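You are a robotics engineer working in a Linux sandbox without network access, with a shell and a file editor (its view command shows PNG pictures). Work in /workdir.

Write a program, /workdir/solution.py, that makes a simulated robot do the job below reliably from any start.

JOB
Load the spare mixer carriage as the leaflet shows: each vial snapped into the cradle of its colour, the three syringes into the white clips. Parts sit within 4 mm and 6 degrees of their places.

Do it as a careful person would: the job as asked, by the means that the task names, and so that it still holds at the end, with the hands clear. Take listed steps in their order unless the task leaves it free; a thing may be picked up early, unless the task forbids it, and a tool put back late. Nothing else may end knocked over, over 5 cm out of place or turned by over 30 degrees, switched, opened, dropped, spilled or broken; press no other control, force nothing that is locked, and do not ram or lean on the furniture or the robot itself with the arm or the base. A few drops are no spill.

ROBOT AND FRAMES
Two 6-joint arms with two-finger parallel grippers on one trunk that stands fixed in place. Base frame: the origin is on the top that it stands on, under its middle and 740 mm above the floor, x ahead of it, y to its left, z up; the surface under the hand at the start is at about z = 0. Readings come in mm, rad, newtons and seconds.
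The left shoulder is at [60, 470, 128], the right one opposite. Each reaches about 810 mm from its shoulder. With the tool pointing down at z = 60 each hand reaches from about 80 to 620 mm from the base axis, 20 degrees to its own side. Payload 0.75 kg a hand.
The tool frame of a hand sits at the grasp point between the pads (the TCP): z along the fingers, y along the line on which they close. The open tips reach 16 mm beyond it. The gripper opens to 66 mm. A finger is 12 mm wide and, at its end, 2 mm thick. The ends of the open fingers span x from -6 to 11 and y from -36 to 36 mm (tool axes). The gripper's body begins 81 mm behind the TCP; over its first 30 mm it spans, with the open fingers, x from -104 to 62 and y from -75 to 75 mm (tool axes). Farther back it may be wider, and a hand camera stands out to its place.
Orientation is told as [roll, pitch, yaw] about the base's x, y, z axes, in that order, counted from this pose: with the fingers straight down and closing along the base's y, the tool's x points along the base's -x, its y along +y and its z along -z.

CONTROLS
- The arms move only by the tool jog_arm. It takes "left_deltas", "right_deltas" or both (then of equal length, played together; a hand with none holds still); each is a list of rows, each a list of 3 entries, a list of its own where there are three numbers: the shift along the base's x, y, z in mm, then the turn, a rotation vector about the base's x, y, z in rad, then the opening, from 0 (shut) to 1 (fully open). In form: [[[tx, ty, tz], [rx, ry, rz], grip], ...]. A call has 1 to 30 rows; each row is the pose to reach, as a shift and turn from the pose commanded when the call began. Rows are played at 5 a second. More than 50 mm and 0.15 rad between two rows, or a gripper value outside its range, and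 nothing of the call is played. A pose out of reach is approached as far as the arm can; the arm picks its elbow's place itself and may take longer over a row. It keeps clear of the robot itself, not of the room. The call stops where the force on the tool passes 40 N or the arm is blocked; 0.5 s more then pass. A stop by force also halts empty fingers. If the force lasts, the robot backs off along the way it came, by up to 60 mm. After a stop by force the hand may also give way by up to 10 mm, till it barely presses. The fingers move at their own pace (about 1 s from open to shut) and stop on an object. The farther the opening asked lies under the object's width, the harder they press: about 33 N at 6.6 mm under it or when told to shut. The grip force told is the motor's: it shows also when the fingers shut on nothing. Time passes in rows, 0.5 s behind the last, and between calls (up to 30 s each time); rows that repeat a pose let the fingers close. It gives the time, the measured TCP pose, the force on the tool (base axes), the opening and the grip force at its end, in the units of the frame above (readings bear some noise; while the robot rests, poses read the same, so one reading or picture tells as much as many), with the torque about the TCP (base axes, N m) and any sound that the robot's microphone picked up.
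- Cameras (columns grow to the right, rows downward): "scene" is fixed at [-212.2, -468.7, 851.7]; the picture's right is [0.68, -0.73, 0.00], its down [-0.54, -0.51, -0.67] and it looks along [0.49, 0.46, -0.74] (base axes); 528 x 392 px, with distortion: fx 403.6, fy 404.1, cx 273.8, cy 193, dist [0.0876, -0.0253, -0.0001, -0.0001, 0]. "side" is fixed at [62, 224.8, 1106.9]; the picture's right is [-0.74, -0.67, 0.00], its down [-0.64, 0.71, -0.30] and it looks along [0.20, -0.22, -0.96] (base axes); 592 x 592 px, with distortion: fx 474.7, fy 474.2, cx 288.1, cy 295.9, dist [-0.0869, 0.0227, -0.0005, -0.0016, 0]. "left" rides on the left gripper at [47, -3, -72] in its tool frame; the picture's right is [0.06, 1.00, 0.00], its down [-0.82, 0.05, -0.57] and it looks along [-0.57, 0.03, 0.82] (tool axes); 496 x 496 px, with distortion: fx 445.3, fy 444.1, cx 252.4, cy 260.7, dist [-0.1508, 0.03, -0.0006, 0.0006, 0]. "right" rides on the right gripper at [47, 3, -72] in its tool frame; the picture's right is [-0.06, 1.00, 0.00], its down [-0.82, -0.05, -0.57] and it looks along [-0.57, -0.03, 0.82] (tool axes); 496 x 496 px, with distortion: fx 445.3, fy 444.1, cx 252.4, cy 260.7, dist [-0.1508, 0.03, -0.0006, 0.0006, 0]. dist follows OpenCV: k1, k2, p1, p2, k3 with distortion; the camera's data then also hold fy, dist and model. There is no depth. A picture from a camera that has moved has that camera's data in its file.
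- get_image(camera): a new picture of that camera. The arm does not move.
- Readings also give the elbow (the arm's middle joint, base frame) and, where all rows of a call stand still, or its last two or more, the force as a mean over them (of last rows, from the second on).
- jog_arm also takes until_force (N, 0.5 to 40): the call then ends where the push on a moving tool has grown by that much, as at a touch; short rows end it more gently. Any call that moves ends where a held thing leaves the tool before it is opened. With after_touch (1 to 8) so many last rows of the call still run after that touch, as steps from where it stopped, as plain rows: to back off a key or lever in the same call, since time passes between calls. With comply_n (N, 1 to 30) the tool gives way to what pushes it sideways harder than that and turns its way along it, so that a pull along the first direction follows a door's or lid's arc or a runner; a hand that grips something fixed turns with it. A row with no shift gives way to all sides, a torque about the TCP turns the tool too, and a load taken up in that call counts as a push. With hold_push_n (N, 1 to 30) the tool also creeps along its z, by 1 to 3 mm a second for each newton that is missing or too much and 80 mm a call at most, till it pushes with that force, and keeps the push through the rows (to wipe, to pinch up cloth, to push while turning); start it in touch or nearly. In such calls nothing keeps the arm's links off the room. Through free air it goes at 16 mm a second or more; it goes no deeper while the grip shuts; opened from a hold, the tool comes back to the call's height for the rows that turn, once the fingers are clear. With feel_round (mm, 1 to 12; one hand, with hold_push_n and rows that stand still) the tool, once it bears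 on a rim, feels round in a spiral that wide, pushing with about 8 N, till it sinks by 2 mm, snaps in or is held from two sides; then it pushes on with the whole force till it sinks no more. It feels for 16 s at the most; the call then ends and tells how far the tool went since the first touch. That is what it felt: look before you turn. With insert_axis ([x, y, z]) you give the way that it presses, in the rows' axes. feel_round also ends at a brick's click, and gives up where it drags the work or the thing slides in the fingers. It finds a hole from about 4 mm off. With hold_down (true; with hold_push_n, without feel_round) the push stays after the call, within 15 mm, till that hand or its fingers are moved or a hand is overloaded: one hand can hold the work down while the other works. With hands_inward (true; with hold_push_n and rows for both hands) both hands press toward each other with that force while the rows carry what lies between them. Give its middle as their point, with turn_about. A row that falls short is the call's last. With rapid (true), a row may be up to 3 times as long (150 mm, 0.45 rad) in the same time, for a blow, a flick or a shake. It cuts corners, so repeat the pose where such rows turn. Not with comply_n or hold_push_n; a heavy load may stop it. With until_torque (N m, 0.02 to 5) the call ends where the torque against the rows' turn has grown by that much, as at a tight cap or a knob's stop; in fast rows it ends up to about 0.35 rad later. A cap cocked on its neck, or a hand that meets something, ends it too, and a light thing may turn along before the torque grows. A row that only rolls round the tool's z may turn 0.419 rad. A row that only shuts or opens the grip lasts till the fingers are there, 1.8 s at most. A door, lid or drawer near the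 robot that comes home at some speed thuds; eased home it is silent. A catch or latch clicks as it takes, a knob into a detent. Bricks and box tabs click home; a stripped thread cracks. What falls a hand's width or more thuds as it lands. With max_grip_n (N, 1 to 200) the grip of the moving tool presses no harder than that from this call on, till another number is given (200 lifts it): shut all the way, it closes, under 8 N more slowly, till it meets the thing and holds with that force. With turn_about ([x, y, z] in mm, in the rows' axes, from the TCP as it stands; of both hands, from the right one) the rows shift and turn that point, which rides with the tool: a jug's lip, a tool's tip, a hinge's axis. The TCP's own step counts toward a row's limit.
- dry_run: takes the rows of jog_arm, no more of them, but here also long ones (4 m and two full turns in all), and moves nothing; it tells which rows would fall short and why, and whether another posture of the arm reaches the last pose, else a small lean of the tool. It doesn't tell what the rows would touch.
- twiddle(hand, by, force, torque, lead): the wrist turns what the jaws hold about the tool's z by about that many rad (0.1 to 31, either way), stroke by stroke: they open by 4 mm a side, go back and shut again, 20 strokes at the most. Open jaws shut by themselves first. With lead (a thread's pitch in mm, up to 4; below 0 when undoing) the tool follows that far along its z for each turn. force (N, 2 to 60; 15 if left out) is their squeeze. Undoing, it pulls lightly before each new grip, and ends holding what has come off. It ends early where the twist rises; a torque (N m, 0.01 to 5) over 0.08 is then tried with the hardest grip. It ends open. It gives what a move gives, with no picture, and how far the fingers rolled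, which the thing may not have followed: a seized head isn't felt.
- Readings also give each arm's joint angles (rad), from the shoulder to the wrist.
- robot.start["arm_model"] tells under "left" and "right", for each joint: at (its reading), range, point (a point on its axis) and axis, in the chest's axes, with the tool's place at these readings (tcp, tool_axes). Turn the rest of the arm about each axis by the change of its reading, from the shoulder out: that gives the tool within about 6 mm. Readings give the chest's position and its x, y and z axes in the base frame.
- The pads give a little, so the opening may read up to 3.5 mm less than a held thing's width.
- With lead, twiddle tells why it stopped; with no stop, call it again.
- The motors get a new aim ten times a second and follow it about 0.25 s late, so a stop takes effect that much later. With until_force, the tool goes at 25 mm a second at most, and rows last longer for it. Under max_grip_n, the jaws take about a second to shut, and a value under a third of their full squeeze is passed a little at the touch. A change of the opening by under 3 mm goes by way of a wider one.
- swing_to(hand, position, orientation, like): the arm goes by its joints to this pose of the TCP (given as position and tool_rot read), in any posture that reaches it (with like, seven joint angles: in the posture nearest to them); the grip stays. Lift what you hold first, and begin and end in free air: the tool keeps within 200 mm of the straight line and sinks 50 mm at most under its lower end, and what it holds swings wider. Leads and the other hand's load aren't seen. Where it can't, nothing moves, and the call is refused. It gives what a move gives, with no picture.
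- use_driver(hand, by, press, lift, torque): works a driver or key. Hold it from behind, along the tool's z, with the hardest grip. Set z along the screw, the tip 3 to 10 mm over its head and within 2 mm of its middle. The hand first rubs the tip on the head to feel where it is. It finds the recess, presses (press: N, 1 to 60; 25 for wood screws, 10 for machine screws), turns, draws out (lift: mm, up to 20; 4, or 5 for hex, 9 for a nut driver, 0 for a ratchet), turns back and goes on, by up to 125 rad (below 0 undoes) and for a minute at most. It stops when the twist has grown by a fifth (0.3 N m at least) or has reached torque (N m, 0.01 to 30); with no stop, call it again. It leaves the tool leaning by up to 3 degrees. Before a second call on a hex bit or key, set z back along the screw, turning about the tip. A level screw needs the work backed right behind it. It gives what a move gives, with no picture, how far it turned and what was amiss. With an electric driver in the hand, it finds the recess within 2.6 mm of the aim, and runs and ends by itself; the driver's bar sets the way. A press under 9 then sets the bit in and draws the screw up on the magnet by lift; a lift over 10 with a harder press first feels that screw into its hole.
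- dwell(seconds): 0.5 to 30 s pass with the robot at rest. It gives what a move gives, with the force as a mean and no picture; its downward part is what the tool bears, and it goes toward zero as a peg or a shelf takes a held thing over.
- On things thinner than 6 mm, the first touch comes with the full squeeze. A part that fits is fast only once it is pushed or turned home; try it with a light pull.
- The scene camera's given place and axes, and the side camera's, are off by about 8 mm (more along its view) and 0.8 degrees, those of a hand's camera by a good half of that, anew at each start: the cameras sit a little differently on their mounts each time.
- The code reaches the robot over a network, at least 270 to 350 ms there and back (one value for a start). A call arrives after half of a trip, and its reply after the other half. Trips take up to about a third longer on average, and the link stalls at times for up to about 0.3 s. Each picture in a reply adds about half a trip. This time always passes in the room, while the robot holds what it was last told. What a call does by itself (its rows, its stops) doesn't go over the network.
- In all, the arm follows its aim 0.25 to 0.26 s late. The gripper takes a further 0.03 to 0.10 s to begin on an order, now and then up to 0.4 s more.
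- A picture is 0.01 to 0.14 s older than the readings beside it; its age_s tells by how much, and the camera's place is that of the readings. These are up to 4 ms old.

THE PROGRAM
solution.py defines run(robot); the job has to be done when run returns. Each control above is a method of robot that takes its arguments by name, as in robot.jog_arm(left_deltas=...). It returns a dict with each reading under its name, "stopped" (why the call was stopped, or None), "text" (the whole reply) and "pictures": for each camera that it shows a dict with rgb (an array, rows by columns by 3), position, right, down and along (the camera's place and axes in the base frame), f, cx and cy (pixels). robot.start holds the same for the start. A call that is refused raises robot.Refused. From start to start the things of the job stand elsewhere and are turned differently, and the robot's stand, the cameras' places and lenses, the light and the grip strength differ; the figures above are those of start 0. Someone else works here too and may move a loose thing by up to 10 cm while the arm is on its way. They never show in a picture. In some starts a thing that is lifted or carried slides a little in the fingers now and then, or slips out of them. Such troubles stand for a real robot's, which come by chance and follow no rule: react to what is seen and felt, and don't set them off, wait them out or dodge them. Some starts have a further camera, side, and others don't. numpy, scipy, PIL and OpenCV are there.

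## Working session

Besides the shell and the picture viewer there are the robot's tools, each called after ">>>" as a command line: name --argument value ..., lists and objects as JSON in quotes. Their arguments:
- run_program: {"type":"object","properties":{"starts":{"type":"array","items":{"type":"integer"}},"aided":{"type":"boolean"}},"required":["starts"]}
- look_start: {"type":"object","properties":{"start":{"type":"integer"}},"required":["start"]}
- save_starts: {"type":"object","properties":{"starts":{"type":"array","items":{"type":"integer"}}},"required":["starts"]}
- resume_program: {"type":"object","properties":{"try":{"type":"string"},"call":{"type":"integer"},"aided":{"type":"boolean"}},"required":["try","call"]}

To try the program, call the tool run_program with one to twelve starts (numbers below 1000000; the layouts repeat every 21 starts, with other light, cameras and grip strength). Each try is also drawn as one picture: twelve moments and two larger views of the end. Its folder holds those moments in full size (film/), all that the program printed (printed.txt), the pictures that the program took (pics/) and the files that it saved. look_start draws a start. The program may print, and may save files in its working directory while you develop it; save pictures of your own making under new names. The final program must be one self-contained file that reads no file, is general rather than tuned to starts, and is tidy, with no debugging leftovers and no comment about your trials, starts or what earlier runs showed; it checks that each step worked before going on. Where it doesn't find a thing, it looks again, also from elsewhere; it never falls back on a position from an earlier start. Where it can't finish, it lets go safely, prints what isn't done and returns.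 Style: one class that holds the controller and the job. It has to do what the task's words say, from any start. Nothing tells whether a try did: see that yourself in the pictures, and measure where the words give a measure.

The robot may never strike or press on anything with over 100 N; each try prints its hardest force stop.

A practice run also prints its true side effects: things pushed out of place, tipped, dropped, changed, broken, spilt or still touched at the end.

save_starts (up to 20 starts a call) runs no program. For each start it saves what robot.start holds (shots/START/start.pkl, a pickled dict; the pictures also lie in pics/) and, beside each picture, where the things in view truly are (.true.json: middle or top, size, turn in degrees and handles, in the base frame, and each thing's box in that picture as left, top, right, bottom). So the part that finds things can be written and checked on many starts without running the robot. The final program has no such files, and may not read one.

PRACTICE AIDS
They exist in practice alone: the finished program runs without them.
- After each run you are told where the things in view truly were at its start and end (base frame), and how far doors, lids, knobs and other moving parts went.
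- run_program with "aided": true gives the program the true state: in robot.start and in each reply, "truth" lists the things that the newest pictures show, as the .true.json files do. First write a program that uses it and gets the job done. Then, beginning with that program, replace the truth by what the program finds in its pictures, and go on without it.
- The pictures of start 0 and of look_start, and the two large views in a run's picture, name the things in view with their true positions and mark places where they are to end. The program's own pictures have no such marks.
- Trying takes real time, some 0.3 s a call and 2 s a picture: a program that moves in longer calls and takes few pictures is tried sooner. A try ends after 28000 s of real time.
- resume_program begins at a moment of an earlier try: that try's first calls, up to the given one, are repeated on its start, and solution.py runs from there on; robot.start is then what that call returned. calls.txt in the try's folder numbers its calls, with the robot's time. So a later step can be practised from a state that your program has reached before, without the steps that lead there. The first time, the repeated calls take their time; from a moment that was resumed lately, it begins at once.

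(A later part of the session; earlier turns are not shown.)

```bash
cd /workdir; ls runs/018_start19 | head -20; grep -n "call 372" runs/018_start19/log.txt; awk 'NR>=1' runs/018_start19/log.txt | sed -n "$(grep -n 'call 341' runs/018_start19/log.txt | head -1 | cut -d: -f1),$(grep -n 'call 435' runs/018_start19/log.txt | head -1| cut -d: -f1)p" | cut -c1-170
```

```text
calls.txt
film
film.png
log.pkl
log.txt
pics
printed.txt
solution.py
429:  shot 108 call 372 right [ 377. -375.  159.] gap 65.6
431:PICK syringe [ 466. -357.    6.] right [ 445. -460.] 20 0 open 40.0 score -2 -61 call 372 shot 109
  shot 101 call 341 right [ 238. -400.  159.] gap 65.4
  resight syringe True sh 0.64 pt 0.86 su 260 moved [ 3.3 -0.4  3.1 -0.2 -0.6  0.4]
  resight syringe True sh 0.61 pt 0.70 su 243 moved [ 0.6  0.4 -0.6  0.  -0.2  0. ]
PICK syringe [ 301. -379.    8.] right seat 28 0 open 40.0 score -0 -1 call 341 shot 102
    344 right to [ 295. -379.   87.] err [-0.6 -0.4 -2.2] F [0.6, 0.7, -1.1] gap 39.7 t 844.1
  shot 102 call 345 right [ 294. -380.   85.] gap 39.7
  resight syringe True sh 0.67 pt 0.72 su 184 moved [ 0.1  0.5  0.7  0.2  0.3 -0.2]
    346 right to [ 294. -380.   48.] err [2.2 0.6 1.4] F [2.6, 1.5, -0.7] gap 39.7 t 847.4
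    347 right to [ 294. -380.   48.] err [-0.7  0.1 -0. ] F [-1.0, 0.8, -0.8] gap 39.7 t 849.0
  shot 103 call 348 right [ 293. -379.   48.] gap 39.7
  resight syringe True sh 0.65 pt 0.69 su 178 moved [ 0.  -0.  -0.1  0.  -0.1 -0.7]
    349 right to [ 294. -380.   17.] err [-0.9 -1.7  0.8] F [-2.5, -0.3, 0.0] gap 39.7 t 852.3
    351 right to [ 294. -381.   67.] err [-0.4  0.  -0.6] F [-0.9, 0.7, -0.9] gap 15.5 t 856.8
    352 right to [ 277. -161.  129.] err [1.8 0.4 2.5] F [0.7, 1.3, 0.6] gap 15.5 t 861.1
  shot 104 call 353 right [ 278. -161.  132.] gap 15.5
  hold True sh 0.55 pt 0.67 su 141 [ 1.   0.2 -0.6  0.2 -0.4  0.8]  seat 51.7
    354 right to [ 276. -161.   97.] err [-0.7 -0.9  0.7] F [-0.8, -1.2, 0.1] gap 15.5 t 866.1
    355 right to [ 276. -161.   97.] err [1.1 0.2 0.3] F [0.6, 0.8, -0.6] gap 15.5 t 867.6
  shot 105 call 356 right [ 277. -161.   97.] gap 15.5
  hold True sh 0.55 pt 0.69 su 143 [-0.  -0.  -0.1 -0.   0.  -0.6]  seat 17.4
    357 right to [ 276. -161.   88.] err [ 0.6 -0.4  1.3] F [-1.1, -0.9, 0.3] gap 15.5 t 870.7
    358 right to [ 276. -161.   80.] err [0.4 0.1 0.5] F [-0.3, -1.5, -0.8] gap 15.5 t 872.8
  press (0, 0, -8) [ 0.2 -0.2 -0.5]
  shot 106 call 361 right [ 276. -161.   80.] gap 15.5
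  hold True sh 0.54 pt 0.66 su 141 [ 0.  -0.  -0.  -0.  -0.5 -1.5]  seat 1.0
    362 right to [ 276. -161.   80.] err [-1.4 -0.2  0. ] F [-1.2, 0.2, -0.8] gap 15.5 t 879.3
  press (0, 0, -6) [-1.4 -0.3 -0.3]
    366 right to [ 277. -161.  134.] err [ 0.6 -0.  -3. ] F [0.6, 1.1, -0.4] gap 30.6 t 886.9
    367 right to [ 277. -161.  134.] err [-0.5 -0.8 -0.5] F [-0.3, 0.6, 0.5] gap 30.6 t 888.5
  shot 107 call 369 right [ 276. -161.  134.] gap 65.6
  resight syringe True sh 0.63 pt 0.77 su 175 moved [ 0.2 -0.4 -0.6 -0.1  0.5  2.4] SEAT [ 0.4 -0.4  1.1 -0.   0.2  2.1] 1.4
    371 right to [ 379. -375.  159.] err [-1.7  0.1 -0.6] F [-1.6, 0.1, -1.9] gap 65.6 t 899.3
  shot 108 call 372 right [ 377. -375.  159.] gap 65.6
  resight syringe True sh 0.44 pt 0.53 su 174 moved [20.1  4.9  1.  -2.2  0.3  1. ]
PICK syringe [ 466. -357.    6.] right [ 445. -460.] 20 0 open 40.0 score -2 -61 call 372 shot 109
    374 right to [ 466. -352.   86.] err [ 0.9 -1.6  1.2] F [-0.2, 0.1, 0.1] gap 39.5 t 908.2
  shot 109 call 375 right [ 467. -353.   87.] gap 39.5
  resight syringe True sh 0.52 pt 0.52 su 151 moved [ 0.7 -2.  -0.9 -1.1 -2.2  7.4]
    376 right to [ 465. -349.   46.] err [0.6 0.6 0. ] F [0.8, 1.2, -0.1] gap 39.5 t 912.2
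  shot 110 call 377 right [ 465. -348.   46.] gap 39.5
  resight syringe True sh 0.51 pt 0.51 su 147 moved [-1.2  2.8  2.6  0.   0.   0.3]
    378 right to [ 464. -350.   17.] err [1.4 0.3 0.9] F [-0.8, 0.0, 0.7] gap 39.5 t 915.2
    380 right to [ 465. -350.   66.] err [ 0.2  0.2 -2.3] F [1.7, 0.3, -0.2] gap 15.7 t 919.7
    381 right to [ 429. -460.   74.] err [ 1.7  1.2 -0.5] F [1.5, -0.2, 0.0] gap 15.7 t 925.7
  shot 111 call 382 right [ 430. -459.   73.] gap 15.7
  hold True sh 0.39 pt 0.39 su 90 [ 3.8 -6.2 -4.6  1.3  0.6 -1.7] SLID seat 287.1
    383 right to [ 424. -459.   43.] err [-3.1  0.3  1.5] F [-3.5, 0.8, -0.4] gap 15.7 t 931.0
  shot 112 call 384 right [ 421. -459.   45.] gap 15.7
  hold True sh 0.38 pt 0.38 su 84 [-0.5  1.3  0.9 -1.1 -0.2 -2.7]  seat 285.1
    385 right to [ 425. -458.   30.] err [0.5 0.2 0.7] F [1.2, 0.0, 0.7] gap 15.7 t 934.4
  press (0, 0, -5) [-2.4 -0.3 -1.4]
    389 right to [ 429. -460.   94.] err [-1.6  1.1 -0.9] F [-1.1, 0.8, 0.1] gap 39.9 t 942.7
    391 right to [ 347. -462.  162.] err [ 0.1 -0.1  0.9] F [1.1, -1.0, 0.0] gap 65.8 t 947.2
  shot 113 call 392 right [ 348. -462.  163.] gap 65.8
  resight syringe True sh 0.57 pt 0.79 su 219 moved [ 1.5 -6.6 -0.5  0.8 -0.8  7. ]
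PICK syringe [ 418. -458.    7.] right [ 405. -340.] 28 0 open 40.0 score -9 -171 call 392 shot 114
    395 right to [ 411. -458.   85.] err [ 0.1  0.6 -0.2] F [1.7, 0.3, 0.0] gap 39.3 t 960.1
  shot 114 call 396 right [ 412. -457.   85.] gap 39.3
  resight syringe True sh 0.55 pt 0.63 su 157 moved [ 0.   1.1  0.2 -0.6 -0.4  1.1]
    397 right to [ 411. -458.   48.] err [-1.7 -0.2 -0.4] F [0.2, -0.1, -0.9] gap 39.3 t 963.5
  shot 115 call 398 right [ 410. -458.   48.] gap 39.3
  resight syringe True sh 0.59 pt 0.72 su 152 moved [ 0.1 -1.   0.1 -0.5 -0.2 -0.6]
    399 right to [ 411. -458.   16.] err [0.9 1.2 0.5] F [1.3, 0.0, -0.7] gap 39.3 t 966.7
    401 right to [ 412. -457.   66.] err [1.3 0.1 0.6] F [2.2, 0.5, -0.6] gap 15.2 t 971.2
    402 right to [ 374. -340.   74.] err [-0.9 -1.1  1.1] F [0.5, 0.2, -0.5] gap 15.2 t 975.1
  shot 116 call 403 right [ 373. -341.   75.] gap 15.2
  hold True sh 0.40 pt 0.65 su 101 [ 0.6 -0.4 -0.1 -0.5 -1.   0.6]  seat 162.4
    404 right to [ 373. -340.   36.] err [-0.1  0.1 -0.1] F [0.8, -0.8, -0.8] gap 15.2 t 980.5
  shot 117 call 405 right [ 373. -340.   36.] gap 15.2
  hold True sh 0.40 pt 0.67 su 99 [-0.   0.1  0.1  0.1  0.1 -2.1]  seat 167.2
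    406 right to [ 373. -340.   24.] err [-0.5 -1.2 -1.2] F [-1.3, 0.1, -1.7] gap 15.2 t 983.5
  press (0, 0, -5) [-1.4 -1.8 -3. ]
    410 right to [ 374. -340.   94.] err [-0.8 -0.7  0.1] F [-0.5, -1.1, 0.0] gap 39.3 t 991.9
    412 right to [ 319. -378.  160.] err [ 1.5 -1.   1.5] F [0.7, 0.9, -0.6] gap 65.6 t 1000.2
  shot 118 call 413 right [ 321. -379.  162.] gap 65.6
  resight syringe True sh 0.58 pt 0.90 su 219 moved [-0.1 -6.1 -0.3  0.5  2.   1.4]
PICK syringe [ 379. -340.    6.] right [ 405. -340.] -25 0 open 40.0 score -1 -169 call 413 shot 119
    416 right to [ 425. -339.   85.] err [-1.9  1.4 -0.4] F [0.5, 0.0, 0.0] gap 39.5 t 1012.7
  shot 119 call 417 right [ 423. -338.   85.] gap 39.5
  resight syringe True sh 0.53 pt 0.68 su 207 moved [ 0.3  1.7  1.  -0.9 -0.2  3.5]
    418 right to [ 424. -340.   48.] err [-0.3  0.6 -0.4] F [-0.2, -1.2, -0.1] gap 39.5 t 1016.1
  shot 120 call 419 right [ 424. -339.   48.] gap 39.5
  resight syringe True sh 0.47 pt 0.68 su 185 moved [ 0.2 -1.6  0.9 -0.8 -0.3 -5. ]
    420 right to [ 424. -340.   15.] err [1.3 1.2 0.9] F [0.3, -0.1, 4.5] gap 39.3 t 1019.2
    422 right to [ 426. -339.   65.] err [ 0.8  0.3 -1.1] F [2.1, 1.0, -1.1] gap 9.6 t 1023.9
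    423 right to [ 427. -340.   74.] err [-1.  -1.7 -1.5] F [-0.4, -1.1, -0.1] gap 9.6 t 1025.4
  shot 121 call 424 right [ 426. -342.   73.] gap 9.6
  hold True sh 0.43 pt 0.38 su 89 [-0.2  0.8  1.   0.6  0.4 -1.6]  seat 161.9
    425 right to [ 428. -340.   35.] err [0.3 0.  1.1] F [0.0, -1.1, 0.0] gap 9.6 t 1030.2
  shot 122 call 426 right [ 428. -340.   36.] gap 9.6
  hold True sh 0.42 pt 0.34 su 86 [-0.1  0.5 -0.3  0.3 -0.1 -1.8]  seat 167.2
    427 right to [ 427. -339.   22.] err [ 0.5 -0.5 -0.1] F [-0.3, -0.7, -1.6] gap 9.6 t 1033.4
  press (0, 0, -5) [-1.1 -0.1 -2.1]
    431 right to [ 427. -340.   94.] err [-2.3  1.4 -0.5] F [-0.8, 0.5, -0.6] gap 39.6 t 1041.6
    434 right to [ 319. -376.  162.] err [0.7 0.8 1.4] F [-1.1, 0.1, 0.7] gap 65.9 t 1051.6
  shot 123 call 435 right [ 320. -375.  163.] gap 65.9
```

```bash
cd /workdir; cat src/e_class.py
```

```text
# ---------------------------------------------------------------- the job

PARKED = np.array([-.35, -.4, 1.6, 0, 1.9, 0])
SWEEP = ([(turn, -.49, 1.76, 0, 2.05, 0) for turn in (-.25, .35, .9, 1.4)]
         + [(turn, .1, 1.16, 0, 1.97, 0) for turn in (1.3, .9, .5, .1)])
# For each arm: where along the carriage to look, from how far, along which heading and how steeply.
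CLOSE_LOOKS = (
    [(-190, 220, 0, 55), (-40, 190, -75, 45), (-20, 190, 195, 75), (-120, 190, 180, 85), (-200, 190, 180, 85)],
    [(-180, 220, 15, 55), (-330, 190, 0, 55), (-350, 190, 75, 55), (-340, 170, 180, 65), (-260, 190, 180, 85)])
# For each search for a part: from how far to look, how far from aside and how steeply.
SEARCH_LOOKS = [(330, 0.0, 75 * DEG), (300, 80 * DEG, 65 * DEG), (300, -80 * DEG, 65 * DEG)]
SPOTS = np.array([(x, y, 20) for x in range(140, 521, 40) for y in range(-460, 461, 40)], float)
MARGIN = 25.0                           # room kept while travelling
DETOUR_COST = 12.0                      # what a move loses in score by setting the part down on the way
CRAMPED = -42.0                         # under this score, neighbours are moved aside if that helps
SEATED, NEARLY_SEATED = 2.5, 9.0        # how far from its seat a part may be to count as such
ATTEMPTS = 10                           # moves and mishaps allowed for each part
TABLE_COLOUR = np.array([135, 152, 154])


class Loader:
    """Drives the arms and does the job.

    A part's pose is None while it is lost. An arm's hold is the pose of its held part in the tool frame, and its way
    is set while the hand is down among the things. A move is an arm and a grasp, with the ways to take and put a part.
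    """

    def __init__(self, robot):
        self.robot = robot
        self.arms = [Bag(name=name, side=side, offsets=np.zeros(6), shift=np.zeros(3), mount=nominal_mount(side),
                         opening=FULL_GAP, held=None, way=None, gain=np.ones(3), finger_fits=[], sightings=[],
                         lag=np.zeros((6, 3)), lag_cov=np.tile(np.diag([.03, .12, .15]) * DEG, (6, 1, 1)) ** 2)
                     for name, side in (("left", -1), ("right", 1))]
        self.carriage = self.leaflet = None
        self.parts = [Bag(name=f"{colour} vial", colour=colour, shape=VIAL, seats=[along((-28, y, 74.8), (-1, 0, 0))])
                      for colour, y in CRADLE_Y.items()]
        clips = [along((-2.25, y, 70.7), (-1, 0, 0)) for y in CLIP_Y]
        self.parts += [Bag(name="syringe", colour="purple", shape=SYRINGE, seats=clips) for _ in clips]
        for part in self.parts:
            part.edges = partial(part_edges, part.shape, part.colour)
            part.pose, part.last_seen, part.failed, part.vain_searches = None, None, [], 0
        self.troubles = (RuntimeError, ValueError, robot.Refused)
        self.read(robot.start)

    # ------------------------------------------------------------ moving

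    def read(self, reply):
        for arm in self.arms:
            if arm.name + "_position" in reply:
                turn = Rotation.from_euler("xyz", reply[arm.name + "_tool_rot"]).as_matrix() * (-1, 1, -1)
                arm.q = solve_joints(arm.side, frame(reply[arm.name + "_position"], turn))
                arm.gap = reply[arm.name + "_finger_gap"]
        return reply

    def tool(self, arm, q=None):
        """Where the tool truly is at these joint readings."""
        return frame(arm.shift) @ links(arm.side, (arm.q if q is None else q) + arm.offsets)[2]

    def joints(self, arm, tool, spare=0.0):
        """The joint readings at which the tool truly has these poses; NaN where it cannot."""
        true = solve_joints(arm.side, frame(-arm.shift) @ tool)
        q = true - arm.offsets
        within = (np.minimum(q, true) > JOINT_LOW + spare) & (np.maximum(q, true) < JOINT_HIGH - spare)
        return np.where(within.all(-1, keepdims=True), q, np.nan)

    def lag_terms(self, arm, q, trend):
        torque = load_torques(arm.side, q, (0, 0, -arm.held.shape.weight if arm.held else 0))
        return np.stack(np.broadcast_arrays(torque, trend, 1.0), -1)

    def command_for(self, arm, q, trend=0.0):
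        """The command at which the soft joints come to rest at q, when they get there moving with that trend."""
        return q - (self.lag_terms(arm, q, trend) * (arm.lag + np.c_[SOFTNESS, -FRICTION, np.zeros(6)])).sum(-1)

    def learn_lag(self, arm, wanted, trend):
        """Kalman step for each joint's sag, friction and offset."""
        terms = self.lag_terms(arm, wanted, trend)
        arm.lag_cov = arm.lag_cov + (np.diag([.002, .025, .035]) * DEG) ** 2
        pull = np.einsum("jab,jb->ja", arm.lag_cov, terms)
        gain = pull / ((pull * terms).sum(1) + (.07 * DEG) ** 2)[:, None] * np.abs(trend)[:, None]
        arm.lag = arm.lag + gain * np.clip(arm.q - wanted, -.4 * DEG, .4 * DEG)[:, None]
        arm.lag_cov = arm.lag_cov - gain[:, :, None] * pull[:, None]

    def sync(self, arm):
        """Give the arm a known command at the place where it is."""
        q = self.command_for(arm, arm.q)
        arm.aim = links(arm.side, q)[2]
        self.read(self.robot.swing_to(
            hand=arm.name, position=arm.aim[:3, 3].tolist(), like=np.insert(q, 2, 0).tolist(),
            orientation=Rotation.from_matrix(arm.aim[:3, :3] * (-1, 1, -1)).as_euler("xyz").tolist()))

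    def jog(self, arm, aims):
        """Command these tool poses, one a row."""
        for first in range(0, len(aims), 30):
            rows = [[(T[:3, 3] - arm.aim[:3, 3]).tolist(), rotvec(T[:3, :3] @ arm.aim[:3, :3].T).tolist(),
                     arm.opening / FULL_GAP] for T in aims[first:first + 30]]
            reply = self.read(self.robot.jog_arm(**{arm.name + "_deltas": rows}))
            arm.aim = aims[first + len(rows) - 1]
            if reply["stopped"] or "out of reach" in reply["text"]:
                self.sync(arm)
                if reply["stopped"]:
                    raise RuntimeError(f"the {arm.name} arm was {reply['stopped']}")
                return

    def grip(self, arm, opening):
        if opening != arm.opening:
            arm.opening = opening
            self.jog(arm, [arm.aim] * 2)

    def follow(self, arm, path, pace=30.0, free=True):
        """Go through these postures at up to pace mm a row, leading each joint by its sag and friction."""
        path = np.vstack([arm.q, path])
        fine = np.vstack([path[:1]] + [np.linspace(a, b, 21)[1:] for a, b in zip(path, path[1:])])
        tools = self.tool(arm, fine)
        turn = np.linalg.norm(np.diff(tools[:, :3, :3], axis=0), axis=(1, 2)) / 2 ** .5
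        turn = np.maximum(turn, np.abs(np.diff(fine, axis=0)).max(1))
        effort = np.r_[0, np.cumsum(np.maximum(length(np.diff(tools[:, :3, 3], axis=0)), 280 * turn))] / pace
        rows = np.arange(int(effort[-1]) + (3 if effort[-1] > 1 else 1))
        speed = np.minimum(rows, rows[::-1]).clip(max=2) + 1
        q = np.stack([np.interp(np.cumsum(speed) / speed.sum() * effort[-1], effort, column) for column in fine.T], 1)
        q = np.vstack([q, q[-1], q[-1]])
        trend = np.zeros_like(q)
        for i, change in enumerate(np.diff(np.vstack([arm.q, q[:-1]]), axis=0)):
            trend[i] = np.where(np.abs(change) > .02 * DEG, np.sign(change), trend[i - 1])
        self.jog(arm, links(arm.side, self.command_for(arm, q, trend))[2])
        if free:
            self.learn_lag(arm, q[-1], trend[-2])

    def line_to(self, arm, start, goal):
        """Postures along the straight line between two tool poses."""
        shift, turn = goal[:3, 3] - start[:3, 3], rotvec(goal[:3, :3] @ start[:3, :3].T)
        shares = np.linspace(0, 1, int(length(shift) / 12) + 2)[1:]
        tools = [frame(start[:3, 3] + t * shift, rot(t * turn) @ start[:3, :3]) for t in shares]
        return self.joints(arm, np.array(tools))

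    def slide(self, arm, goal, pace=12.0, within=np.inf, free=True):
        """Move the tool straight to a pose, and correct it till it is that near; free says that it touches nothing."""
        for _ in range(5 if free else 2):
            path = self.line_to(arm, self.tool(arm), goal)
            if np.isnan(path).any():
                raise RuntimeError(f"the {arm.name} arm does not reach that far")
            self.follow(arm, path, pace, free)
            if apart(goal, self.tool(arm)) < within:
                break

    # ------------------------------------------------------------ keeping clear

    def solids(self, without=(), boxes=CARRIAGE.hull):
        """All that the arms must keep off, but for the table."""
        solids = ROBOT_BODY + (self.leaflet or [UNSEEN])
        if self.carriage is not None:
            solids = solids + [block(self.carriage, box[:3], box[3:]) for box in boxes]
        return solids + [rod(part.pose, *piece) for part in self.parts for piece in part.shape.rods
                         if part.pose is not None and not among(part, without)]

    def balls(self, arm, q, gap, load=None):
        """Balls that cover the hand with its load, and those that cover the links, for each posture."""
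        upper, fore, tool = links(arm.side, np.atleast_2d(q) + arm.offsets)
        hand = hand_balls(gap) if load is None else np.r_[load, hand_balls(gap)]
        return placed(frame(arm.shift) @ tool, hand), placed(fore, FOREARM_BALLS), placed(upper, UPPER_ARM_BALLS)

    def room(self, arm, q, solids, gap=FULL_GAP, load=None):
        """Least distance of the arm from the solids, from the other arm and from itself, for each posture."""
        hand, fore, upper = self.balls(arm, q, gap, load)
        moving = np.concatenate([hand, fore], 1)
        other = self.other(arm)
        gaps = [(distance_to(solid, moving[..., :3]) - moving[..., 3]).min(1) for solid in solids]
        gaps += [ball_gap(moving, np.concatenate(self.balls(other, PARKED, FULL_GAP), 1)) - 10,
                 ball_gap(hand, upper), ball_gap(hand[:, :-3], fore) + 15]
        return np.min(gaps, 0)

    def other(self, arm):
        return self.arms[arm is self.arms[0]]

    def route(self, arm, goal):
        """Postures that lead to the goal with room to spare, over the things on the table where that can be done."""
        solids, start = self.solids([arm.held]) + [TABLE], arm.q
        load = placed(arm.hold, arm.held.shape.balls) if arm.held else None
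        ends, end_room = self.tool(arm, np.array([start, goal])), self.room(arm, [start, goal], solids, arm.gap, load)

        def spare(vias):
            path = [start] + vias + [goal]
            q = np.vstack([np.linspace(a, b, int(length((b - a) * (3, 3, 3, 1.5, 1.5, 1)) / .1) + 2)
                           for a, b in zip(path, path[1:])])
            gone = length(self.tool(arm, q)[:, None, :3, 3] - ends[:, :3, 3])
            needed = np.minimum(MARGIN, (end_room - 3 + .12 * gone).min(1))
            return (self.room(arm, q, solids, arm.gap, load) - needed).min()

        def above(q, height):
            hand = self.balls(arm, q, arm.gap, load)[0][0]
            rise = max(0, height - (hand[:, 2] - hand[:, 3]).min())
            lifted = self.joints(arm, raised(self.tool(arm, q), rise))
            return q - (0, rise / 400, 0, 0, 0, 0) if np.isnan(lifted[0]) else lifted

        def choices():
            if length(ends[0, :3, 3] - ends[1, :3, 3]) < 100:
                yield []
            for height in (145, 200, 290):
                yield [above(start, height), above(goal, height)]
            rng = np.random.default_rng(0)
            for _ in range(80):
                a, b = above(start, rng.uniform(60, 260)), above(goal, rng.uniform(60, 260))
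                middle = a + (b - a) * rng.uniform(0, 1, 6) + rng.normal((0, -.25, 0, 0, 0, 0), .25)
                yield [a, middle.clip(JOINT_LOW + .1, JOINT_HIGH - .1), b]

        best, most = None, -MARGIN / 2
        for vias in choices():
            left = spare(vias)
            if left > most:
                best, most = vias + [goal], left
            if left >= 0:
                break
        if best is None:
            raise RuntimeError(f"no free way for the {arm.name} arm")
        return best

    def go(self, arm, goal):
        """Travel to a posture, with the other arm parked."""
        if np.isnan(goal).any():
            raise RuntimeError(f"the {arm.name} arm does not reach that far")
        if goal is not PARKED:
            self.park(self.other(arm))
        self.follow(arm, self.route(arm, np.array(goal)))
        if apart(self.tool(arm), self.tool(arm, goal)) > MARGIN:
            self.sync(arm)
            raise RuntimeError(f"the {arm.name} arm did not arrive")

    @staticmethod
    def parked(arm):
        return np.abs(arm.q - PARKED).max() < 3 * DEG

    def park(self, arm):
        if not self.parked(arm):
            self.go(arm, PARKED)

    # ------------------------------------------------------------ looking

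    def snap(self, arm):
        return Bag(arm=arm, q=arm.q, gap=arm.gap, picture=self.robot.get_image(camera=arm.name)["pictures"][arm.name])

    def view(self, shot, calibrated=True):
        tool = self.tool(shot.arm, shot.q)
        view = make_view(shot.picture, tool @ shot.arm.mount, shot.arm.gain, self.carriage if calibrated else None)
        for s in (-1, 1):
            root = [(20, s * (shot.gap / 2 + 28), -42), (-20, s * (shot.gap / 2 + 35), -45)]
            cover(view, apply(tool, packed(outline(np.r_[finger_corners(shot.gap, s), root]))[0]))
        return view

    def viewpoint(self, arm, target, distance, heading=None, pitch=65 * DEG):
        """The free posture with an open view of the target that comes nearest to the wishes, or None."""
        grid = np.array(list(product((1, 1.25, 1.6, 2), np.arange(0, 360, 15) * DEG, np.arange(35, 90, 10) * DEG)))
        cameras = gaze(target, distance * grid[:, 0], grid[:, 1], grid[:, 2])
        q = self.joints(arm, cameras @ inv(arm.mount), spare=.05)
        cost = 3 * grid[:, 0] + 2 * np.abs(grid[:, 2] - pitch) + .3 * length(q - arm.q)
        cost += 3 * np.maximum(.7 - q[:, 4], 0)
        if heading is not None:
            cost += 2 * np.abs((grid[:, 1] - heading + np.pi) % (2 * np.pi) - np.pi)
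        order = np.argsort(cost)[:np.isfinite(cost).sum()]
        solids = self.solids()
        for first in range(0, len(order), 40):
            some = order[first:first + 40]
            sight = np.linspace(target, cameras[some, :3, 3], 16)[5:]
            good = np.min([distance_to(solid, sight).min(0) for solid in solids], 0) > 10
            good &= self.room(arm, q[some], solids + [LOOSE_LAYER]) > MARGIN + 5
            if good.any():
                return q[some[good][0]]
        return None

    def look(self, arm, target, distance, heading=None, pitch=65 * DEG):
        q = self.viewpoint(arm, target, distance, heading, pitch)
        if q is None:
            return None
        self.grip(arm, FULL_GAP)
        self.go(arm, q)
        return self.snap(arm)

    def look_at(self, target, distance, aside=0.0, pitch=65 * DEG):
        """A view of the target by the arm that suits, or None; aside turns it from that arm's own heading."""
        for arm in sorted(self.arms, key=lambda arm: arm.side * target[1] + 250 * self.parked(arm)):
            heading = np.arctan2(target[1] + 470 * arm.side, target[0] - 60)
            shot = self.look(arm, target, distance, heading + aside, pitch)
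            if shot:
                return self.view(shot)
        return None

    def sweep(self, arm, change):
        shots = []
        for q in SWEEP:
            self.go(arm, np.add(q, change))
            shots.append(self.snap(arm))
        return shots

    # ------------------------------------------------------------ calibration

    def balance(self, arm, shots):
        """Take the camera's colour cast and brightness out, by the bluer half of what it saw, which is the table."""
        pixels = np.concatenate([np.asarray(shot.picture["rgb"])[:170:6, ::6].reshape(-1, 3) for shot in shots]) + 1.0
        pixels = pixels[pixels.sum(1) > .7 * np.median(pixels.sum(1))]
        blueness = pixels[:, 2] / pixels[:, 0]
        arm.gain = TABLE_COLOUR / np.median(pixels[blueness > np.median(blueness)], 0)

    def sight_fingers(self, arm):
        """Measure how the camera sits on the hand."""
        prior, edges = inv(nominal_mount(arm.side)), finger_edges(arm.gap)
        guesses = [frame((0, 0, back)) @ prior for back in range(-15, 16, 5)]
        view = make_view(self.snap(arm).picture, frame())
        fit = locate(view, prior, carry_over(spread((3, 3, 7), .6), prior), lambda eye: edges, 50, guesses)
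        if fit and fit.share > .4:
            arm.finger_fits.append((fit.pose, self.weights(fit, spread(.2, .2))))

    @staticmethod
    def weights(fit, noise):
        return np.linalg.inv(np.linalg.cholesky(4 * np.linalg.inv(fit.info + 1e-4 * np.eye(6)) + noise))

    def sight_carriage(self, shot):
        """Measure the carriage in a picture, going by its colour tags and by what is known so far."""
        view, arm, tool = self.view(shot, calibrated=False), shot.arm, self.tool(shot.arm, shot.q)
        fit = best_fit(locate_closely(view, pose, carry_over(spread(20, 4), inv(tool) @ pose), carriage_edges, 30)
                       for pose in (guess_carriage(view), self.carriage) if pose is not None)
        if not fit or fit.share < .35 or fit.support < 80:
            return False
        noise = carry_over(spread(.4, .12), inv(tool) @ fit.pose)
        arm.sightings.append((shot.q, view.into @ fit.pose, self.weights(fit, noise)))
        return True

    def calibrate(self):
        """Solve for the carriage's place and each arm's joint offsets and camera mount from all sightings."""
        scale = np.r_[np.array([1, 1, 1, 3, 3, 4]) * DEG, 1.5, 1.5, 1.5, 2.5, 2.5, 6, np.ones(3) * .4 * DEG]

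        def misfit(values):
            self.carriage = frame((*values[:2], 0)) @ spin(Z, values[2] * DEG)
            errors = [values[3:]]
            for arm, own in zip(self.arms, values[3:].reshape(2, -1) * scale):
                arm.offsets, arm.shift, arm.mount = own[:6], own[6:9], nominal_mount(arm.side) @ step(own[9:])
                pairs = [(weights, inv(T) @ inv(arm.mount)) for T, weights in arm.finger_fits]
                if arm.sightings:
                    q, T, weights = packed(arm.sightings)
                    pairs += zip(weights, np.linalg.inv(self.tool(arm, q) @ arm.mount @ T) @ self.carriage)
                if pairs:
                    weights, off = packed(pairs)
                    off = np.c_[off[:, :3, 3], rotvec(off[:, :3, :3])]
                    errors.append(np.einsum("nab,nb->na", weights, off).ravel())
            return np.concatenate(errors)

        known = [np.r_[arm.offsets, arm.shift, unstep(inv(nominal_mount(arm.side)) @ arm.mount)] / scale
                 for arm in self.arms]
        values = np.r_[self.carriage[:2, 3], unstep(self.carriage)[5] / DEG, np.concatenate(known)]
        for loss in ("soft_l1", "cauchy"):
            values = least_squares(misfit, values, loss=loss, f_scale=3, max_nfev=30, ftol=1e-5).x
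        misfit(values)

    def survey(self):
        """Look over the table with both hands, find the things on it, and calibrate the arms on the carriage."""
        for arm in self.arms:
            self.sync(arm)
        for arm in self.arms:
            self.park(arm)
        for arm, opening in product(self.arms, (30.0, FULL_GAP)):
            self.grip(arm, opening)
            self.sight_fingers(arm)
        shots = []
        for change in (0, (-.2, 0, 0, 0, -.15, .6)):
            for arm in self.arms:
                shots += self.sweep(arm, change)
                self.balance(arm, [shot for shot in shots if shot.arm is arm])
            sightings = self.find_carriage(shots)
            if sightings and self.find_leaflet(shots) and sightings > 2:
                break
        if self.leaflet is None:
            raise RuntimeError("the carriage was not found")
        self.find_parts(shots)
        for arm, wishes in zip(self.arms[::-1], CLOSE_LOOKS[::-1]):
            for y, distance, heading, pitch in wishes:
                shot = self.look(arm, apply(self.carriage, (-40, y, 65)), distance, heading * DEG, pitch * DEG)
                if shot and self.sight_carriage(shot):
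                    self.calibrate()

    def find_carriage(self, shots):
        """Calibrate on the carriage in these pictures, roughly and then anew. Tells in how many it was made out."""
        if not sum(self.sight_carriage(shot) for shot in shots):
            return 0
        poses = [self.tool(arm, q) @ arm.mount @ T for arm in self.arms for q, T, _ in arm.sightings]
        self.carriage = step(np.median([unstep(pose) for pose in poses], 0))
        self.calibrate()
        for arm in self.arms:
            arm.sightings = []
        seen = sum(self.sight_carriage(shot) for shot in shots)
        self.calibrate()
        return seen

    def find_leaflet(self, shots):
        """Fence off the leaflet, its stand, and all that lies far behind the carriage. Tells whether it showed well."""
        foot, score = guess_leaflet([self.view(shot) for shot in shots], self.carriage)
        self.leaflet = [block(foot @ spin(Y, LEAFLET_LEAN), (-6, -214, -30), (110, 214, 302)),
                        block(foot, (100, -214, -30), (197, 214, 200)),
                        block(self.carriage, (410, -2000, -500), (900, 2000, 2000))]
        return score > 80

    def find_parts(self, shots):
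        kinds = {part.colour: part for part in self.parts}
        spotted = [{colour: spot_parts(view, part) for colour, part in kinds.items()} for view in map(self.view, shots)]
        for part in self.parts:
            fit = best_fit(fit for fits in spotted for fit in fits[part.colour] if self.vacant(part, fit.pose))
            part.pose, part.last_seen = fit and levelled(part, fit.pose), apply(self.carriage, (0, -190, 0))

    def unexplained(self, part, point):
        """Whether paint of the part's colour at this point is neither a tag, nor on the leaflet, nor another part."""
        known = [mark_of(other, other.pose) for other in self.parts if other is not part and other.pose is not None]
        if part.shape is VIAL:
            known += [apply(self.carriage, (x, CRADLE_Y[part.colour] + y, z))
                      for x, z in (TAG, (18, 72)) for y in (-10, 0, 10)]
        return all(length(point - mark) > 11 for mark in known) and distance_to(self.leaflet[0], point) > 0

    def vacant(self, part, pose):
        """Whether the part can be at this pose without being something else that is known."""
        return self.unexplained(part, mark_of(part, pose)) and all(
            distance_to(rod(other.pose, *other.shape.rods[0]), middle_of(part, pose)) > 0
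            for other in self.parts if other is not part and other.pose is not None)
```

```bash
cd /workdir; cat src/b_models.py; cat src/dev_tail.py
```

```text
# ---------------------------------------------------------------- what the things look like

COLOURS = ("green", "yellow", "red", "blue")                  # in the leaflet's order
CRADLE_Y = {colour: -77.0 * i for i, colour in enumerate(COLOURS)}
CLIP_Y = (-297.0, -347.0, -397.0)
LEAFLET_LEAN = 27 * DEG
TAG = (-88.4, 50.6)                                           # x and z of the flat colour tags


def outline(points, colour="", closed=True, pitch=2.0):
    """Edge samples (point, direction, colour) along a polygon."""
    points, samples = np.array(points, float), []
    for a, b in zip(points, np.roll(points, -1, 0) if closed else points[1:]):
        span = length(b - a)
        n = max(1, int(span / (pitch if span < 80 else 5)))
        samples += [(a + (b - a) * (i + 1) / (n + 1), (b - a) / span, colour) for i in range(n)]
    return samples


def strand(points, colour="", pitch=2.0):
    return outline(points, colour, False, pitch)


def flat(x0, x1, y0, y1, z, colour=""):
    return outline([(x0, y0, z), (x1, y0, z), (x1, y1, z), (x0, y1, z)], colour)


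def ring(z, radius, colour=""):
    angles = np.linspace(0, 2 * np.pi, int(24 + 2 * radius), endpoint=False)
    return [((radius * np.cos(a), radius * np.sin(a), z), (-np.sin(a), np.cos(a), 0), colour) for a in angles]


def packed(samples):
    return tuple(np.array(column) for column in zip(*samples))


def carriage_model():
    """The carriage. Its origin is on the table under the middle of the green cradle's wire clips."""
    edges = strand([(20.3, -268, 50), (20.3, -422.6, 50), (-95.7, -422.6, 50), (-95.7, 51.2, 50), (20.3, 51.2, 50)])
    walls = [(-95.7, -422.6, 20, 20.3, 51.2, 49.5), (15.6, -266, 50, 20.4, 35, 79), (-80, -267, 50, -77.2, 36, 61.4)]
    walls += [(-80, y0, 50, -77.2, y1, 83)
              for y0, y1 in ((13, 36), (-64, -13), (-141, -90), (-218, -167), (-267, -244))]
    fittings, spots = [], []
    for colour, y in CRADLE_Y.items():
        edges += flat(-95.6, -81.2, y - 22, y + 22, 50.6, colour) + flat(15.6, 20.4, y - 21.9, y + 21.9, 79.9, colour)
        spots += [((x, y + d, z), colour) for x, z in ((-91, 50), (-86, 50), (18, 79)) for d in (-16, -6, 6, 16)]
        for x in (15.6, 20.4):
            tag = [(x, y - 21.9, 79.9), (x, y - 21.9, 57.9), (x, y + 21.9, 57.9), (x, y + 21.9, 79.9)]
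            edges += strand(tag, colour)
        for x in (-80.1, -77.2):
            edges += strand([(x, y - 12.7, 77), (x, y - 12.7, 61.5), (x, y + 12.7, 61.5), (x, y + 12.7, 77)])
            edges += strand([(x, y + 17, 83.5), (x, y + 32, 83.5)]) + strand([(x, y - 17, 83.5), (x, y - 32, 83.5)])
        for s in (-1, 1):
            foot, ridge, back = y + s * 12.1, y + s * 20.45, y + s * 23.1
            edges += outline([(-54.2, foot, 49.8), (-14.1, foot, 49.8), (-14.1, ridge, 58.1), (-54.2, ridge, 58.1)])
            edges += strand([(-54.2, back, 57.6), (-14.1, back, 57.6)])
            fittings += [(-10, y + s * 26 - 5, 50, 10, y + s * 26 + 5, 102), (-54, ridge - 3, 50, -14, ridge + 3, 58)]
    for y in CLIP_Y:
        edges += flat(-70.15, -56, y - 6, y + 6, 62.4)
        walls.append((-70, y - 6, 50, -56, y + 6, 62))
        for s in (-1, 1):
            knee, lip = y + s * 7, y + s * 14.4
            edges += outline([(-69.2, knee, 76.8), (-69.2, lip, 83.9), (-56.9, lip, 83.9), (-56.9, knee, 76.8)])
            walls.append((-69, y + s * 10 - 2, 50, -57, y + s * 10 + 2, 77))
            fittings.append((-69, y + s * 11 - 4, 50, -57, y + s * 11 + 4, 84))
        for x0, x1 in ((-10.7, -5.55), (1.0, 6.15)):
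            walls.append((x0, y - 15, 50, x1, y + 15, 62))
            for s in (-1, 1):
                inner, outer = y + s * 11.5, y + s * 15
                walls.append((x0, y + s * 12.2 - 2.8, 50, x1, y + s * 12.2 + 2.8, 73.5))
                edges += strand([(x0, outer, 73.8), (x1, outer, 73.8)])
                for x in (x0, x1):
                    edges += strand([(x, inner, 73.8), (x, outer, 73.8), (x, outer, 57)])
            for x in (x0, x1):
                edges += strand([(x, y - 8.9, 62.5), (x, y + 8.9, 62.5)])
    return Bag(edges=packed(edges), walls=np.array(walls, float), spots=packed(spots),
               boxes=[(-100, -424, -50, 22, 53, 51)] + walls + fittings,
               hull=[(-100, -424, -50, 22, 53, 51), (-81, -413, -50, 21, 37, 84), (-10, -262, -50, 10, 31, 102)])


def part_shape(profile, edges, rods, **figures):
    """A turned part with its z towards the coloured head; profile rows are (z, radius, colour from there on)."""
    sides = [(z0 + (z1 - z0) * t, r0 + (r1 - r0) * t, (r1 - r0) / (z1 - z0), colour)
             for (z0, r0, colour), (z1, r1, _) in zip(profile, profile[1:]) if z1 - z0 > 1
             for t in np.linspace(0, 1, max(3, int((z1 - z0) / 1.5) + 2))[1:-1]]
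    balls = [(0, 0, z, r * 1.08) for r, a, b in rods
             for z in np.linspace(min(a + .6 * r, (a + b) / 2), max(b - .6 * r, (a + b) / 2),
                                  int((b - a) / (r + 3)) + 1)]
    return Bag(profile=np.array([row[:2] for row in profile], float).T, sides=packed(sides), edges=packed(edges),
               rods=rods, balls=np.array(balls), **figures)


def grasp(z, lean, depth=0.0, roll=0.0, cost=0.0, turn=0.0):
    """The tool in a part's frame: pads at z, wrist leaning towards the head, the axis depth beyond the TCP."""
    axes = spin(Z, roll * DEG) @ spin(Y, (90 + lean) * DEG) @ spin(Z, turn * DEG)
    return Bag(pose=frame((0, 0, z)) @ axes @ frame((-PAD_X, 0, -depth)), cost=cost, z=z)


CARRIAGE = carriage_model()

# A part's figures: head and mark are the places along z of its painted end and of its largest painted patch. With one
# of the grasps it can be seated, with one of the rough grasps only moved. way_in lists waypoints into the seat as
# (short of it, above it); push is the force that takes it home, aimed so far beyond the seat.
# The vial's origin is 45 mm above its bottom.
VIAL = part_shape(
    profile=[(-45, 22, ""), (-44, 24.5, ""), (6.35, 24.5, "own"), (22.15, 24.5, ""), (27, 24.35, ""), (32, 23.4, ""),
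             (36, 20, ""), (39, 15.9, ""), (43, 8.9, ""), (54.5, 8.2, ""), (54.6, 10.6, ""), (62.7, 10.6, ""),
             (62.8, 11.4, "own"), (66, 11.4, "")],
    edges=ring(-34.75, 24.5) + ring(6.35, 24.5, "own") + ring(22.15, 24.5, "own") + ring(54.6, 10.6)
    + ring(62.8, 11.4, "own") + ring(66, 11.4, "own"),
    rods=[(24.5, -45, 36), (12, 36, 66)], radius=24.5, head=65.0, head_size=11.8, foot=44.5, weight=1.3,
    mark=14.25, mark_size=15.0, mark_bulge=19.0, roll_freedom=.003,
    grasps=[grasp(0, 28, 4), grasp(0, 35, 4, cost=1), grasp(4, 20, 4, cost=3), grasp(-2, 45, 4, cost=6)],
    rough_grasps=[grasp(24, 90), grasp(18, 70), grasp(12, 55)]
    + [grasp(59, lean, 4, cost=6) for lean in (0, 25, 45, 65, 90)]
    + [grasp(z, lean, 7, cost=3) for z in (-22, -5, 15) for lean in (-25, 0, 25)],
    openings=(66.0, 60.0, 55.0), release=58.0,
    way_in=[(7.5, 35), (7.5, 26), (7.5, 9), (4, 0)], beyond=2.0, push=(6, 0, -3))

# The syringe's origin is the middle of its flange, whose wings lie along y.
FLANGE = [(-8.3, -9.2), (-8.3, 9.2), (-4.4, 15.4), (4.4, 15.4), (8.3, 9.2), (8.3, -9.2), (4.4, -15.4), (-4.4, -15.4)]
SYRINGE = part_shape(
    profile=[(-43.8, 8.4, ""), (-41.4, 8.4, ""), (-41.3, 6.3, ""), (-1.3, 6.3, ""), (-1.2, 8.55, ""), (75, 8.55, ""),
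             (82, 4.4, ""), (87.7, 4.4, ""), (87.8, 5.5, "own"), (97, 5.5, "own"), (100.9, 3.5, "")],
    edges=ring(-43.8, 8.4) + ring(-41.4, 8.4) + ring(87.8, 5.5, "own") + ring(100.9, 3.5, "own")
    + outline([(x, y, -1.25) for x, y in FLANGE], pitch=1) + outline([(x, y, 1.25) for x, y in FLANGE], pitch=1),
    rods=[(8.5, -44, 101), (15.5, -1.5, 1.5)], radius=8.5, head=94.3, head_size=6.8, foot=44.0, weight=.1,
    mark=94.3, mark_size=6.8, mark_bulge=0.0, roll_freedom=1.0,
    grasps=[grasp(28, lean, 8.5 + lean / 20 + abs(roll) / 7, roll, lean / 8 + abs(roll))
            for lean in (0, 15, 28) for roll in (0, -10, 10)],
    rough_grasps=[grasp(z, lean, 9 + abs(lean) / 18 + abs(roll) / 7, roll,
                        abs(lean) / 10 + abs(roll) / 2 + abs(z - 40) / 12)
                  for z in (-25, 45, 66, 94) for lean in (-25, 0, 20, 35) for roll in (0, -14, 14)]
    + [grasp(z, lean, 9 + lean / 18 + abs(roll) / 7, roll, 20 + abs(roll) / 2, turn=180)
       for z in (-25, 20) for lean in (0, 20, 35) for roll in (0, -14, 14)],
    openings=(40.0, 28.0), release=30.0,
    way_in=[(0, 17), (0, 8), (0, 0)], beyond=0.0, push=(0, 0, -6))


def behind_walls(eye, points, walls):
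    """Which points are hidden from the eye by one of these boxes."""
    sight = eye - points
    sight = np.where(np.abs(sight) < 1e-6, 1e-6, sight)[:, None]
    a, b = (walls[:, :3] + .3 - points[:, None]) / sight, (walls[:, 3:] - .3 - points[:, None]) / sight
    return (np.maximum(np.minimum(a, b).max(2), 0) < np.minimum(np.maximum(a, b).min(2), 1)).any(1)


def carriage_edges(eye):
    """The carriage's edges that show from the eye, which is given in the carriage's frame."""
    keep = ~behind_walls(eye, CARRIAGE.edges[0], CARRIAGE.walls)
    return tuple(column[keep] for column in CARRIAGE.edges)


def part_edges(shape, colour, eye):
    """A part's contour and rims that show from the eye, which is given in the part's frame."""
    z, radius, slope, names = shape.sides
    cosine = (radius + slope * (eye[2] - z)) / (length(eye[:2]) + 1e-6)
    groups = [shape.edges]
    for s in (-1, 1):
        angle = np.arctan2(eye[1], eye[0]) + s * np.arccos(np.clip(cosine, -1, 1))
        out, real = np.c_[np.cos(angle), np.sin(angle)], np.abs(cosine) < .95
        contour, ways = np.c_[out * radius[:, None], z], unit(np.c_[out * slope[:, None], np.ones_like(z)])
        groups.append((contour[real], ways[real], names[real]))
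    points, tangents, names = (np.concatenate(column) for column in zip(*groups))
    sight = points[:, None] + unit(eye - points)[:, None] * np.geomspace(.7, 70, 16)[:, None]
    keep = (length(sight[..., :2]) > np.interp(sight[..., 2], *shape.profile, 0, 0) - .3).all(1)
    return points[keep], tangents[keep], np.where(names == "own", colour, "")[keep]


def finger_corners(gap, s):
    corners = np.array([(-20.7, 5.62, -40), (-.69, 0, 14.5), (9.06, 0, 14.6), (9.03, 1.88, 14.8), (15.9, 17.53, -20)])
    return (corners + (0, gap / 2, 0)) * (1, s, 1)


def finger_edges(gap):
    return packed(strand(finger_corners(gap, 1), pitch=1) + strand(finger_corners(gap, -1), pitch=1))




import pickle, time, traceback
np.set_printoptions(suppress=True, linewidth=200, precision=2)
D6 = np.array([1, 1, 1, 1 / DEG, 1 / DEG, 1 / DEG])
LOG = open('log.txt', 'w')
say = print
def print(*a):
    say(*a, file=LOG, flush=True)
    if str(a[0]).startswith(('Trouble', 'Not done', 'The carr')): say(str(a[0])[:110])
FITS = []
_convincing = convincing
def convincing(fit, share=.25):
    FITS.append(fit); return _convincing(fit, share)
def ft(f): return 'nofit' if f is None else 'sh %.2f pt %.2f su %d' % (f.share, f.painted, f.support)
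class Dev(Loader):
    def __init__(self, robot):
        self.shots = []; self.moves = []; self.calls = 0; self.t0 = time.time(); self.foot = None
        super().__init__(robot)
    def read(self, reply):
        self.reply = reply; self.calls += 1
        return super().read(reply)
    def snap(self, arm):
        s = super().snap(arm); s.id = len(self.shots); self.calls += 1
        self.shots.append(dict(arm=arm.name, q=s.q, gap=s.gap, picture={k: v for k, v in s.picture.items() if k != 'rgb'}, call=self.calls - 1, hold=getattr(arm, 'hold', None), held=arm.held and arm.held.colour,
                               parts=[(p.colour, p.pose) for p in self.parts], fits=[]))
        print('  shot', s.id, 'call', self.calls - 1, arm.name, self.tool(arm)[:3, 3].round(), 'gap', s.gap)
        return s
    def follow(self, arm, path, pace=30.0, free=True):
        q0 = arm.q
        try: super().follow(arm, path, pace, free)
        finally:
            g = np.atleast_2d(path)[-1]; r = self.reply
            self.moves.append((arm.name, q0, g, arm.q, free))
            print('   ', self.calls - 1, arm.name, 'to', self.tool(arm, g)[:3, 3].round(), 'err', (self.tool(arm)[:3, 3] - self.tool(arm, g)[:3, 3]).round(1), 'F', r.get(arm.name + '_wrist_force'), 'gap', arm.gap, 't', r.get('clock'))
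    def calibrate(self):
        super().calibrate()
        print('  cal', unstep(self.carriage) * D6, *[f'\n      {a.name} n={len(a.sightings)}+{len(a.finger_fits)} {a.offsets / DEG} {a.shift} {unstep(inv(nominal_mount(a.side)) @ a.mount) * D6}' for a in self.arms])
    def find_leaflet(self, shots):
        r = super().find_leaflet(shots); self.foot = inv(self.leaflet[1].into) @ frame((-148.5, 0, -85)); print('  leaflet', r, unstep(self.foot) * D6); return r
    def save(self):
        keep = ('offsets', 'shift', 'mount', 'gain', 'lag', 'lag_cov', 'sightings', 'finger_fits')
        pickle.dump(dict(shots=self.shots, moves=self.moves, carriage=self.carriage, foot=self.foot, arms=[{k: getattr(a, k) for k in keep} for a in self.arms]), open('log.pkl', 'wb'))
        print('real s', time.time() - self.t0, 'cpu', time.process_time())
    def note(self, part, ok, n=1):
        if FITS and FITS[-1]:
            for s in self.shots[-n:]: s['fits'].append((part.colour, FITS[-1].pose, ok))
    def resight(self, view, part, shift, share=.25):
        old = part.pose
        ok = super().resight(view, part, shift, share); self.note(part, ok); seat = self.seat_for(part)
        print('  resight', part.name, ok, ft(FITS[-1]), 'moved', (unstep(inv(old) @ part.pose) * D6).round(1), *(('SEAT', (unstep(inv(seat) @ part.pose) * D6).round(1), round(self.seat_error(part, seat), 1)) if self.seat_error(part, seat) < 30 else ()))
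        return ok
    def measure_hold(self, arm):
        old = arm.hold
        r = super().measure_hold(arm); self.note(arm.held, r); seat = self.seat_for(arm.held)
        print('  hold', r, ft(FITS[-1]), (unstep(inv(old) @ arm.hold) * D6).round(1), 'SLID' * int(apart(old, arm.hold) > 4), 'seat %.1f' % self.seat_error(arm.held, seat))
        return r
    def press(self, arm, goal, force):
        super().press(arm, goal, force)
        print('  press', force, (self.tool(arm) - goal)[:3, 3].round(1))
    def draw_out(self, arm):
        a = self.tool(arm); super().draw_out(arm)
        if apart(a, self.tool(arm)) > 1: print('  DRAWN', (self.tool(arm) - a)[:3, 3].round())
    def search(self, part):
        print('SEARCH', part.name); super().search(part); part.pose is not None and print('FOUND', part.name, middle_of(part).round(), part.pose[:3, 2], 'roll', part.pose[2, 1].round(2))
    def examine(self, part, point, hints):
        r = super().examine(part, point, hints); self.note(part, r, 3); print('  EXAMINE', point.round(), r, ft(FITS[-1])); return r
    def pick(self, m):
        print('PICK', m.part.name, middle_of(m.part).round(), m.arm.name, 'seat' if m.seating else m.put.pose[:2, 3].round(), m.grasp.z, round(-np.arcsin(m.grasp.pose[2, 2]) / DEG), 'open', m.take.opening, 'score %.0f %.0f' % (m.take.score, m.score), 'call', self.calls - 1, 'shot', len(self.shots))
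        super().pick(m)
    def attempt(self, action, *arguments):
        def traced(*a):
            try: action(*a)
            except RuntimeError: print('  at call', self.calls - 1, 'shot', len(self.shots), [self.tool(a)[:3, 3].round() for a in self.arms if not self.parked(a)]); raise
            except Exception: say(traceback.format_exc()[-500:]); print(traceback.format_exc()); raise
        return super().attempt(traced, *arguments)
    def jog(self, arm, aims):
        if time.time() - self.t0 > 3000: raise KeyboardInterrupt
        try: super().jog(arm, aims)
        finally:
            if length(self.reply.get(arm.name + '_wrist_force', [0])) > 18: print('   FORCE', self.calls - 1, self.reply[arm.name + '_wrist_force'])
            for line in self.reply.get('text', '').splitlines():
                if any(w in line.lower() for w in ('click', 'thud', 'sound', 'heard', 'snap', 'stopped', 'left the', 'out of reach')): print('   TEXT', line[:260])
```

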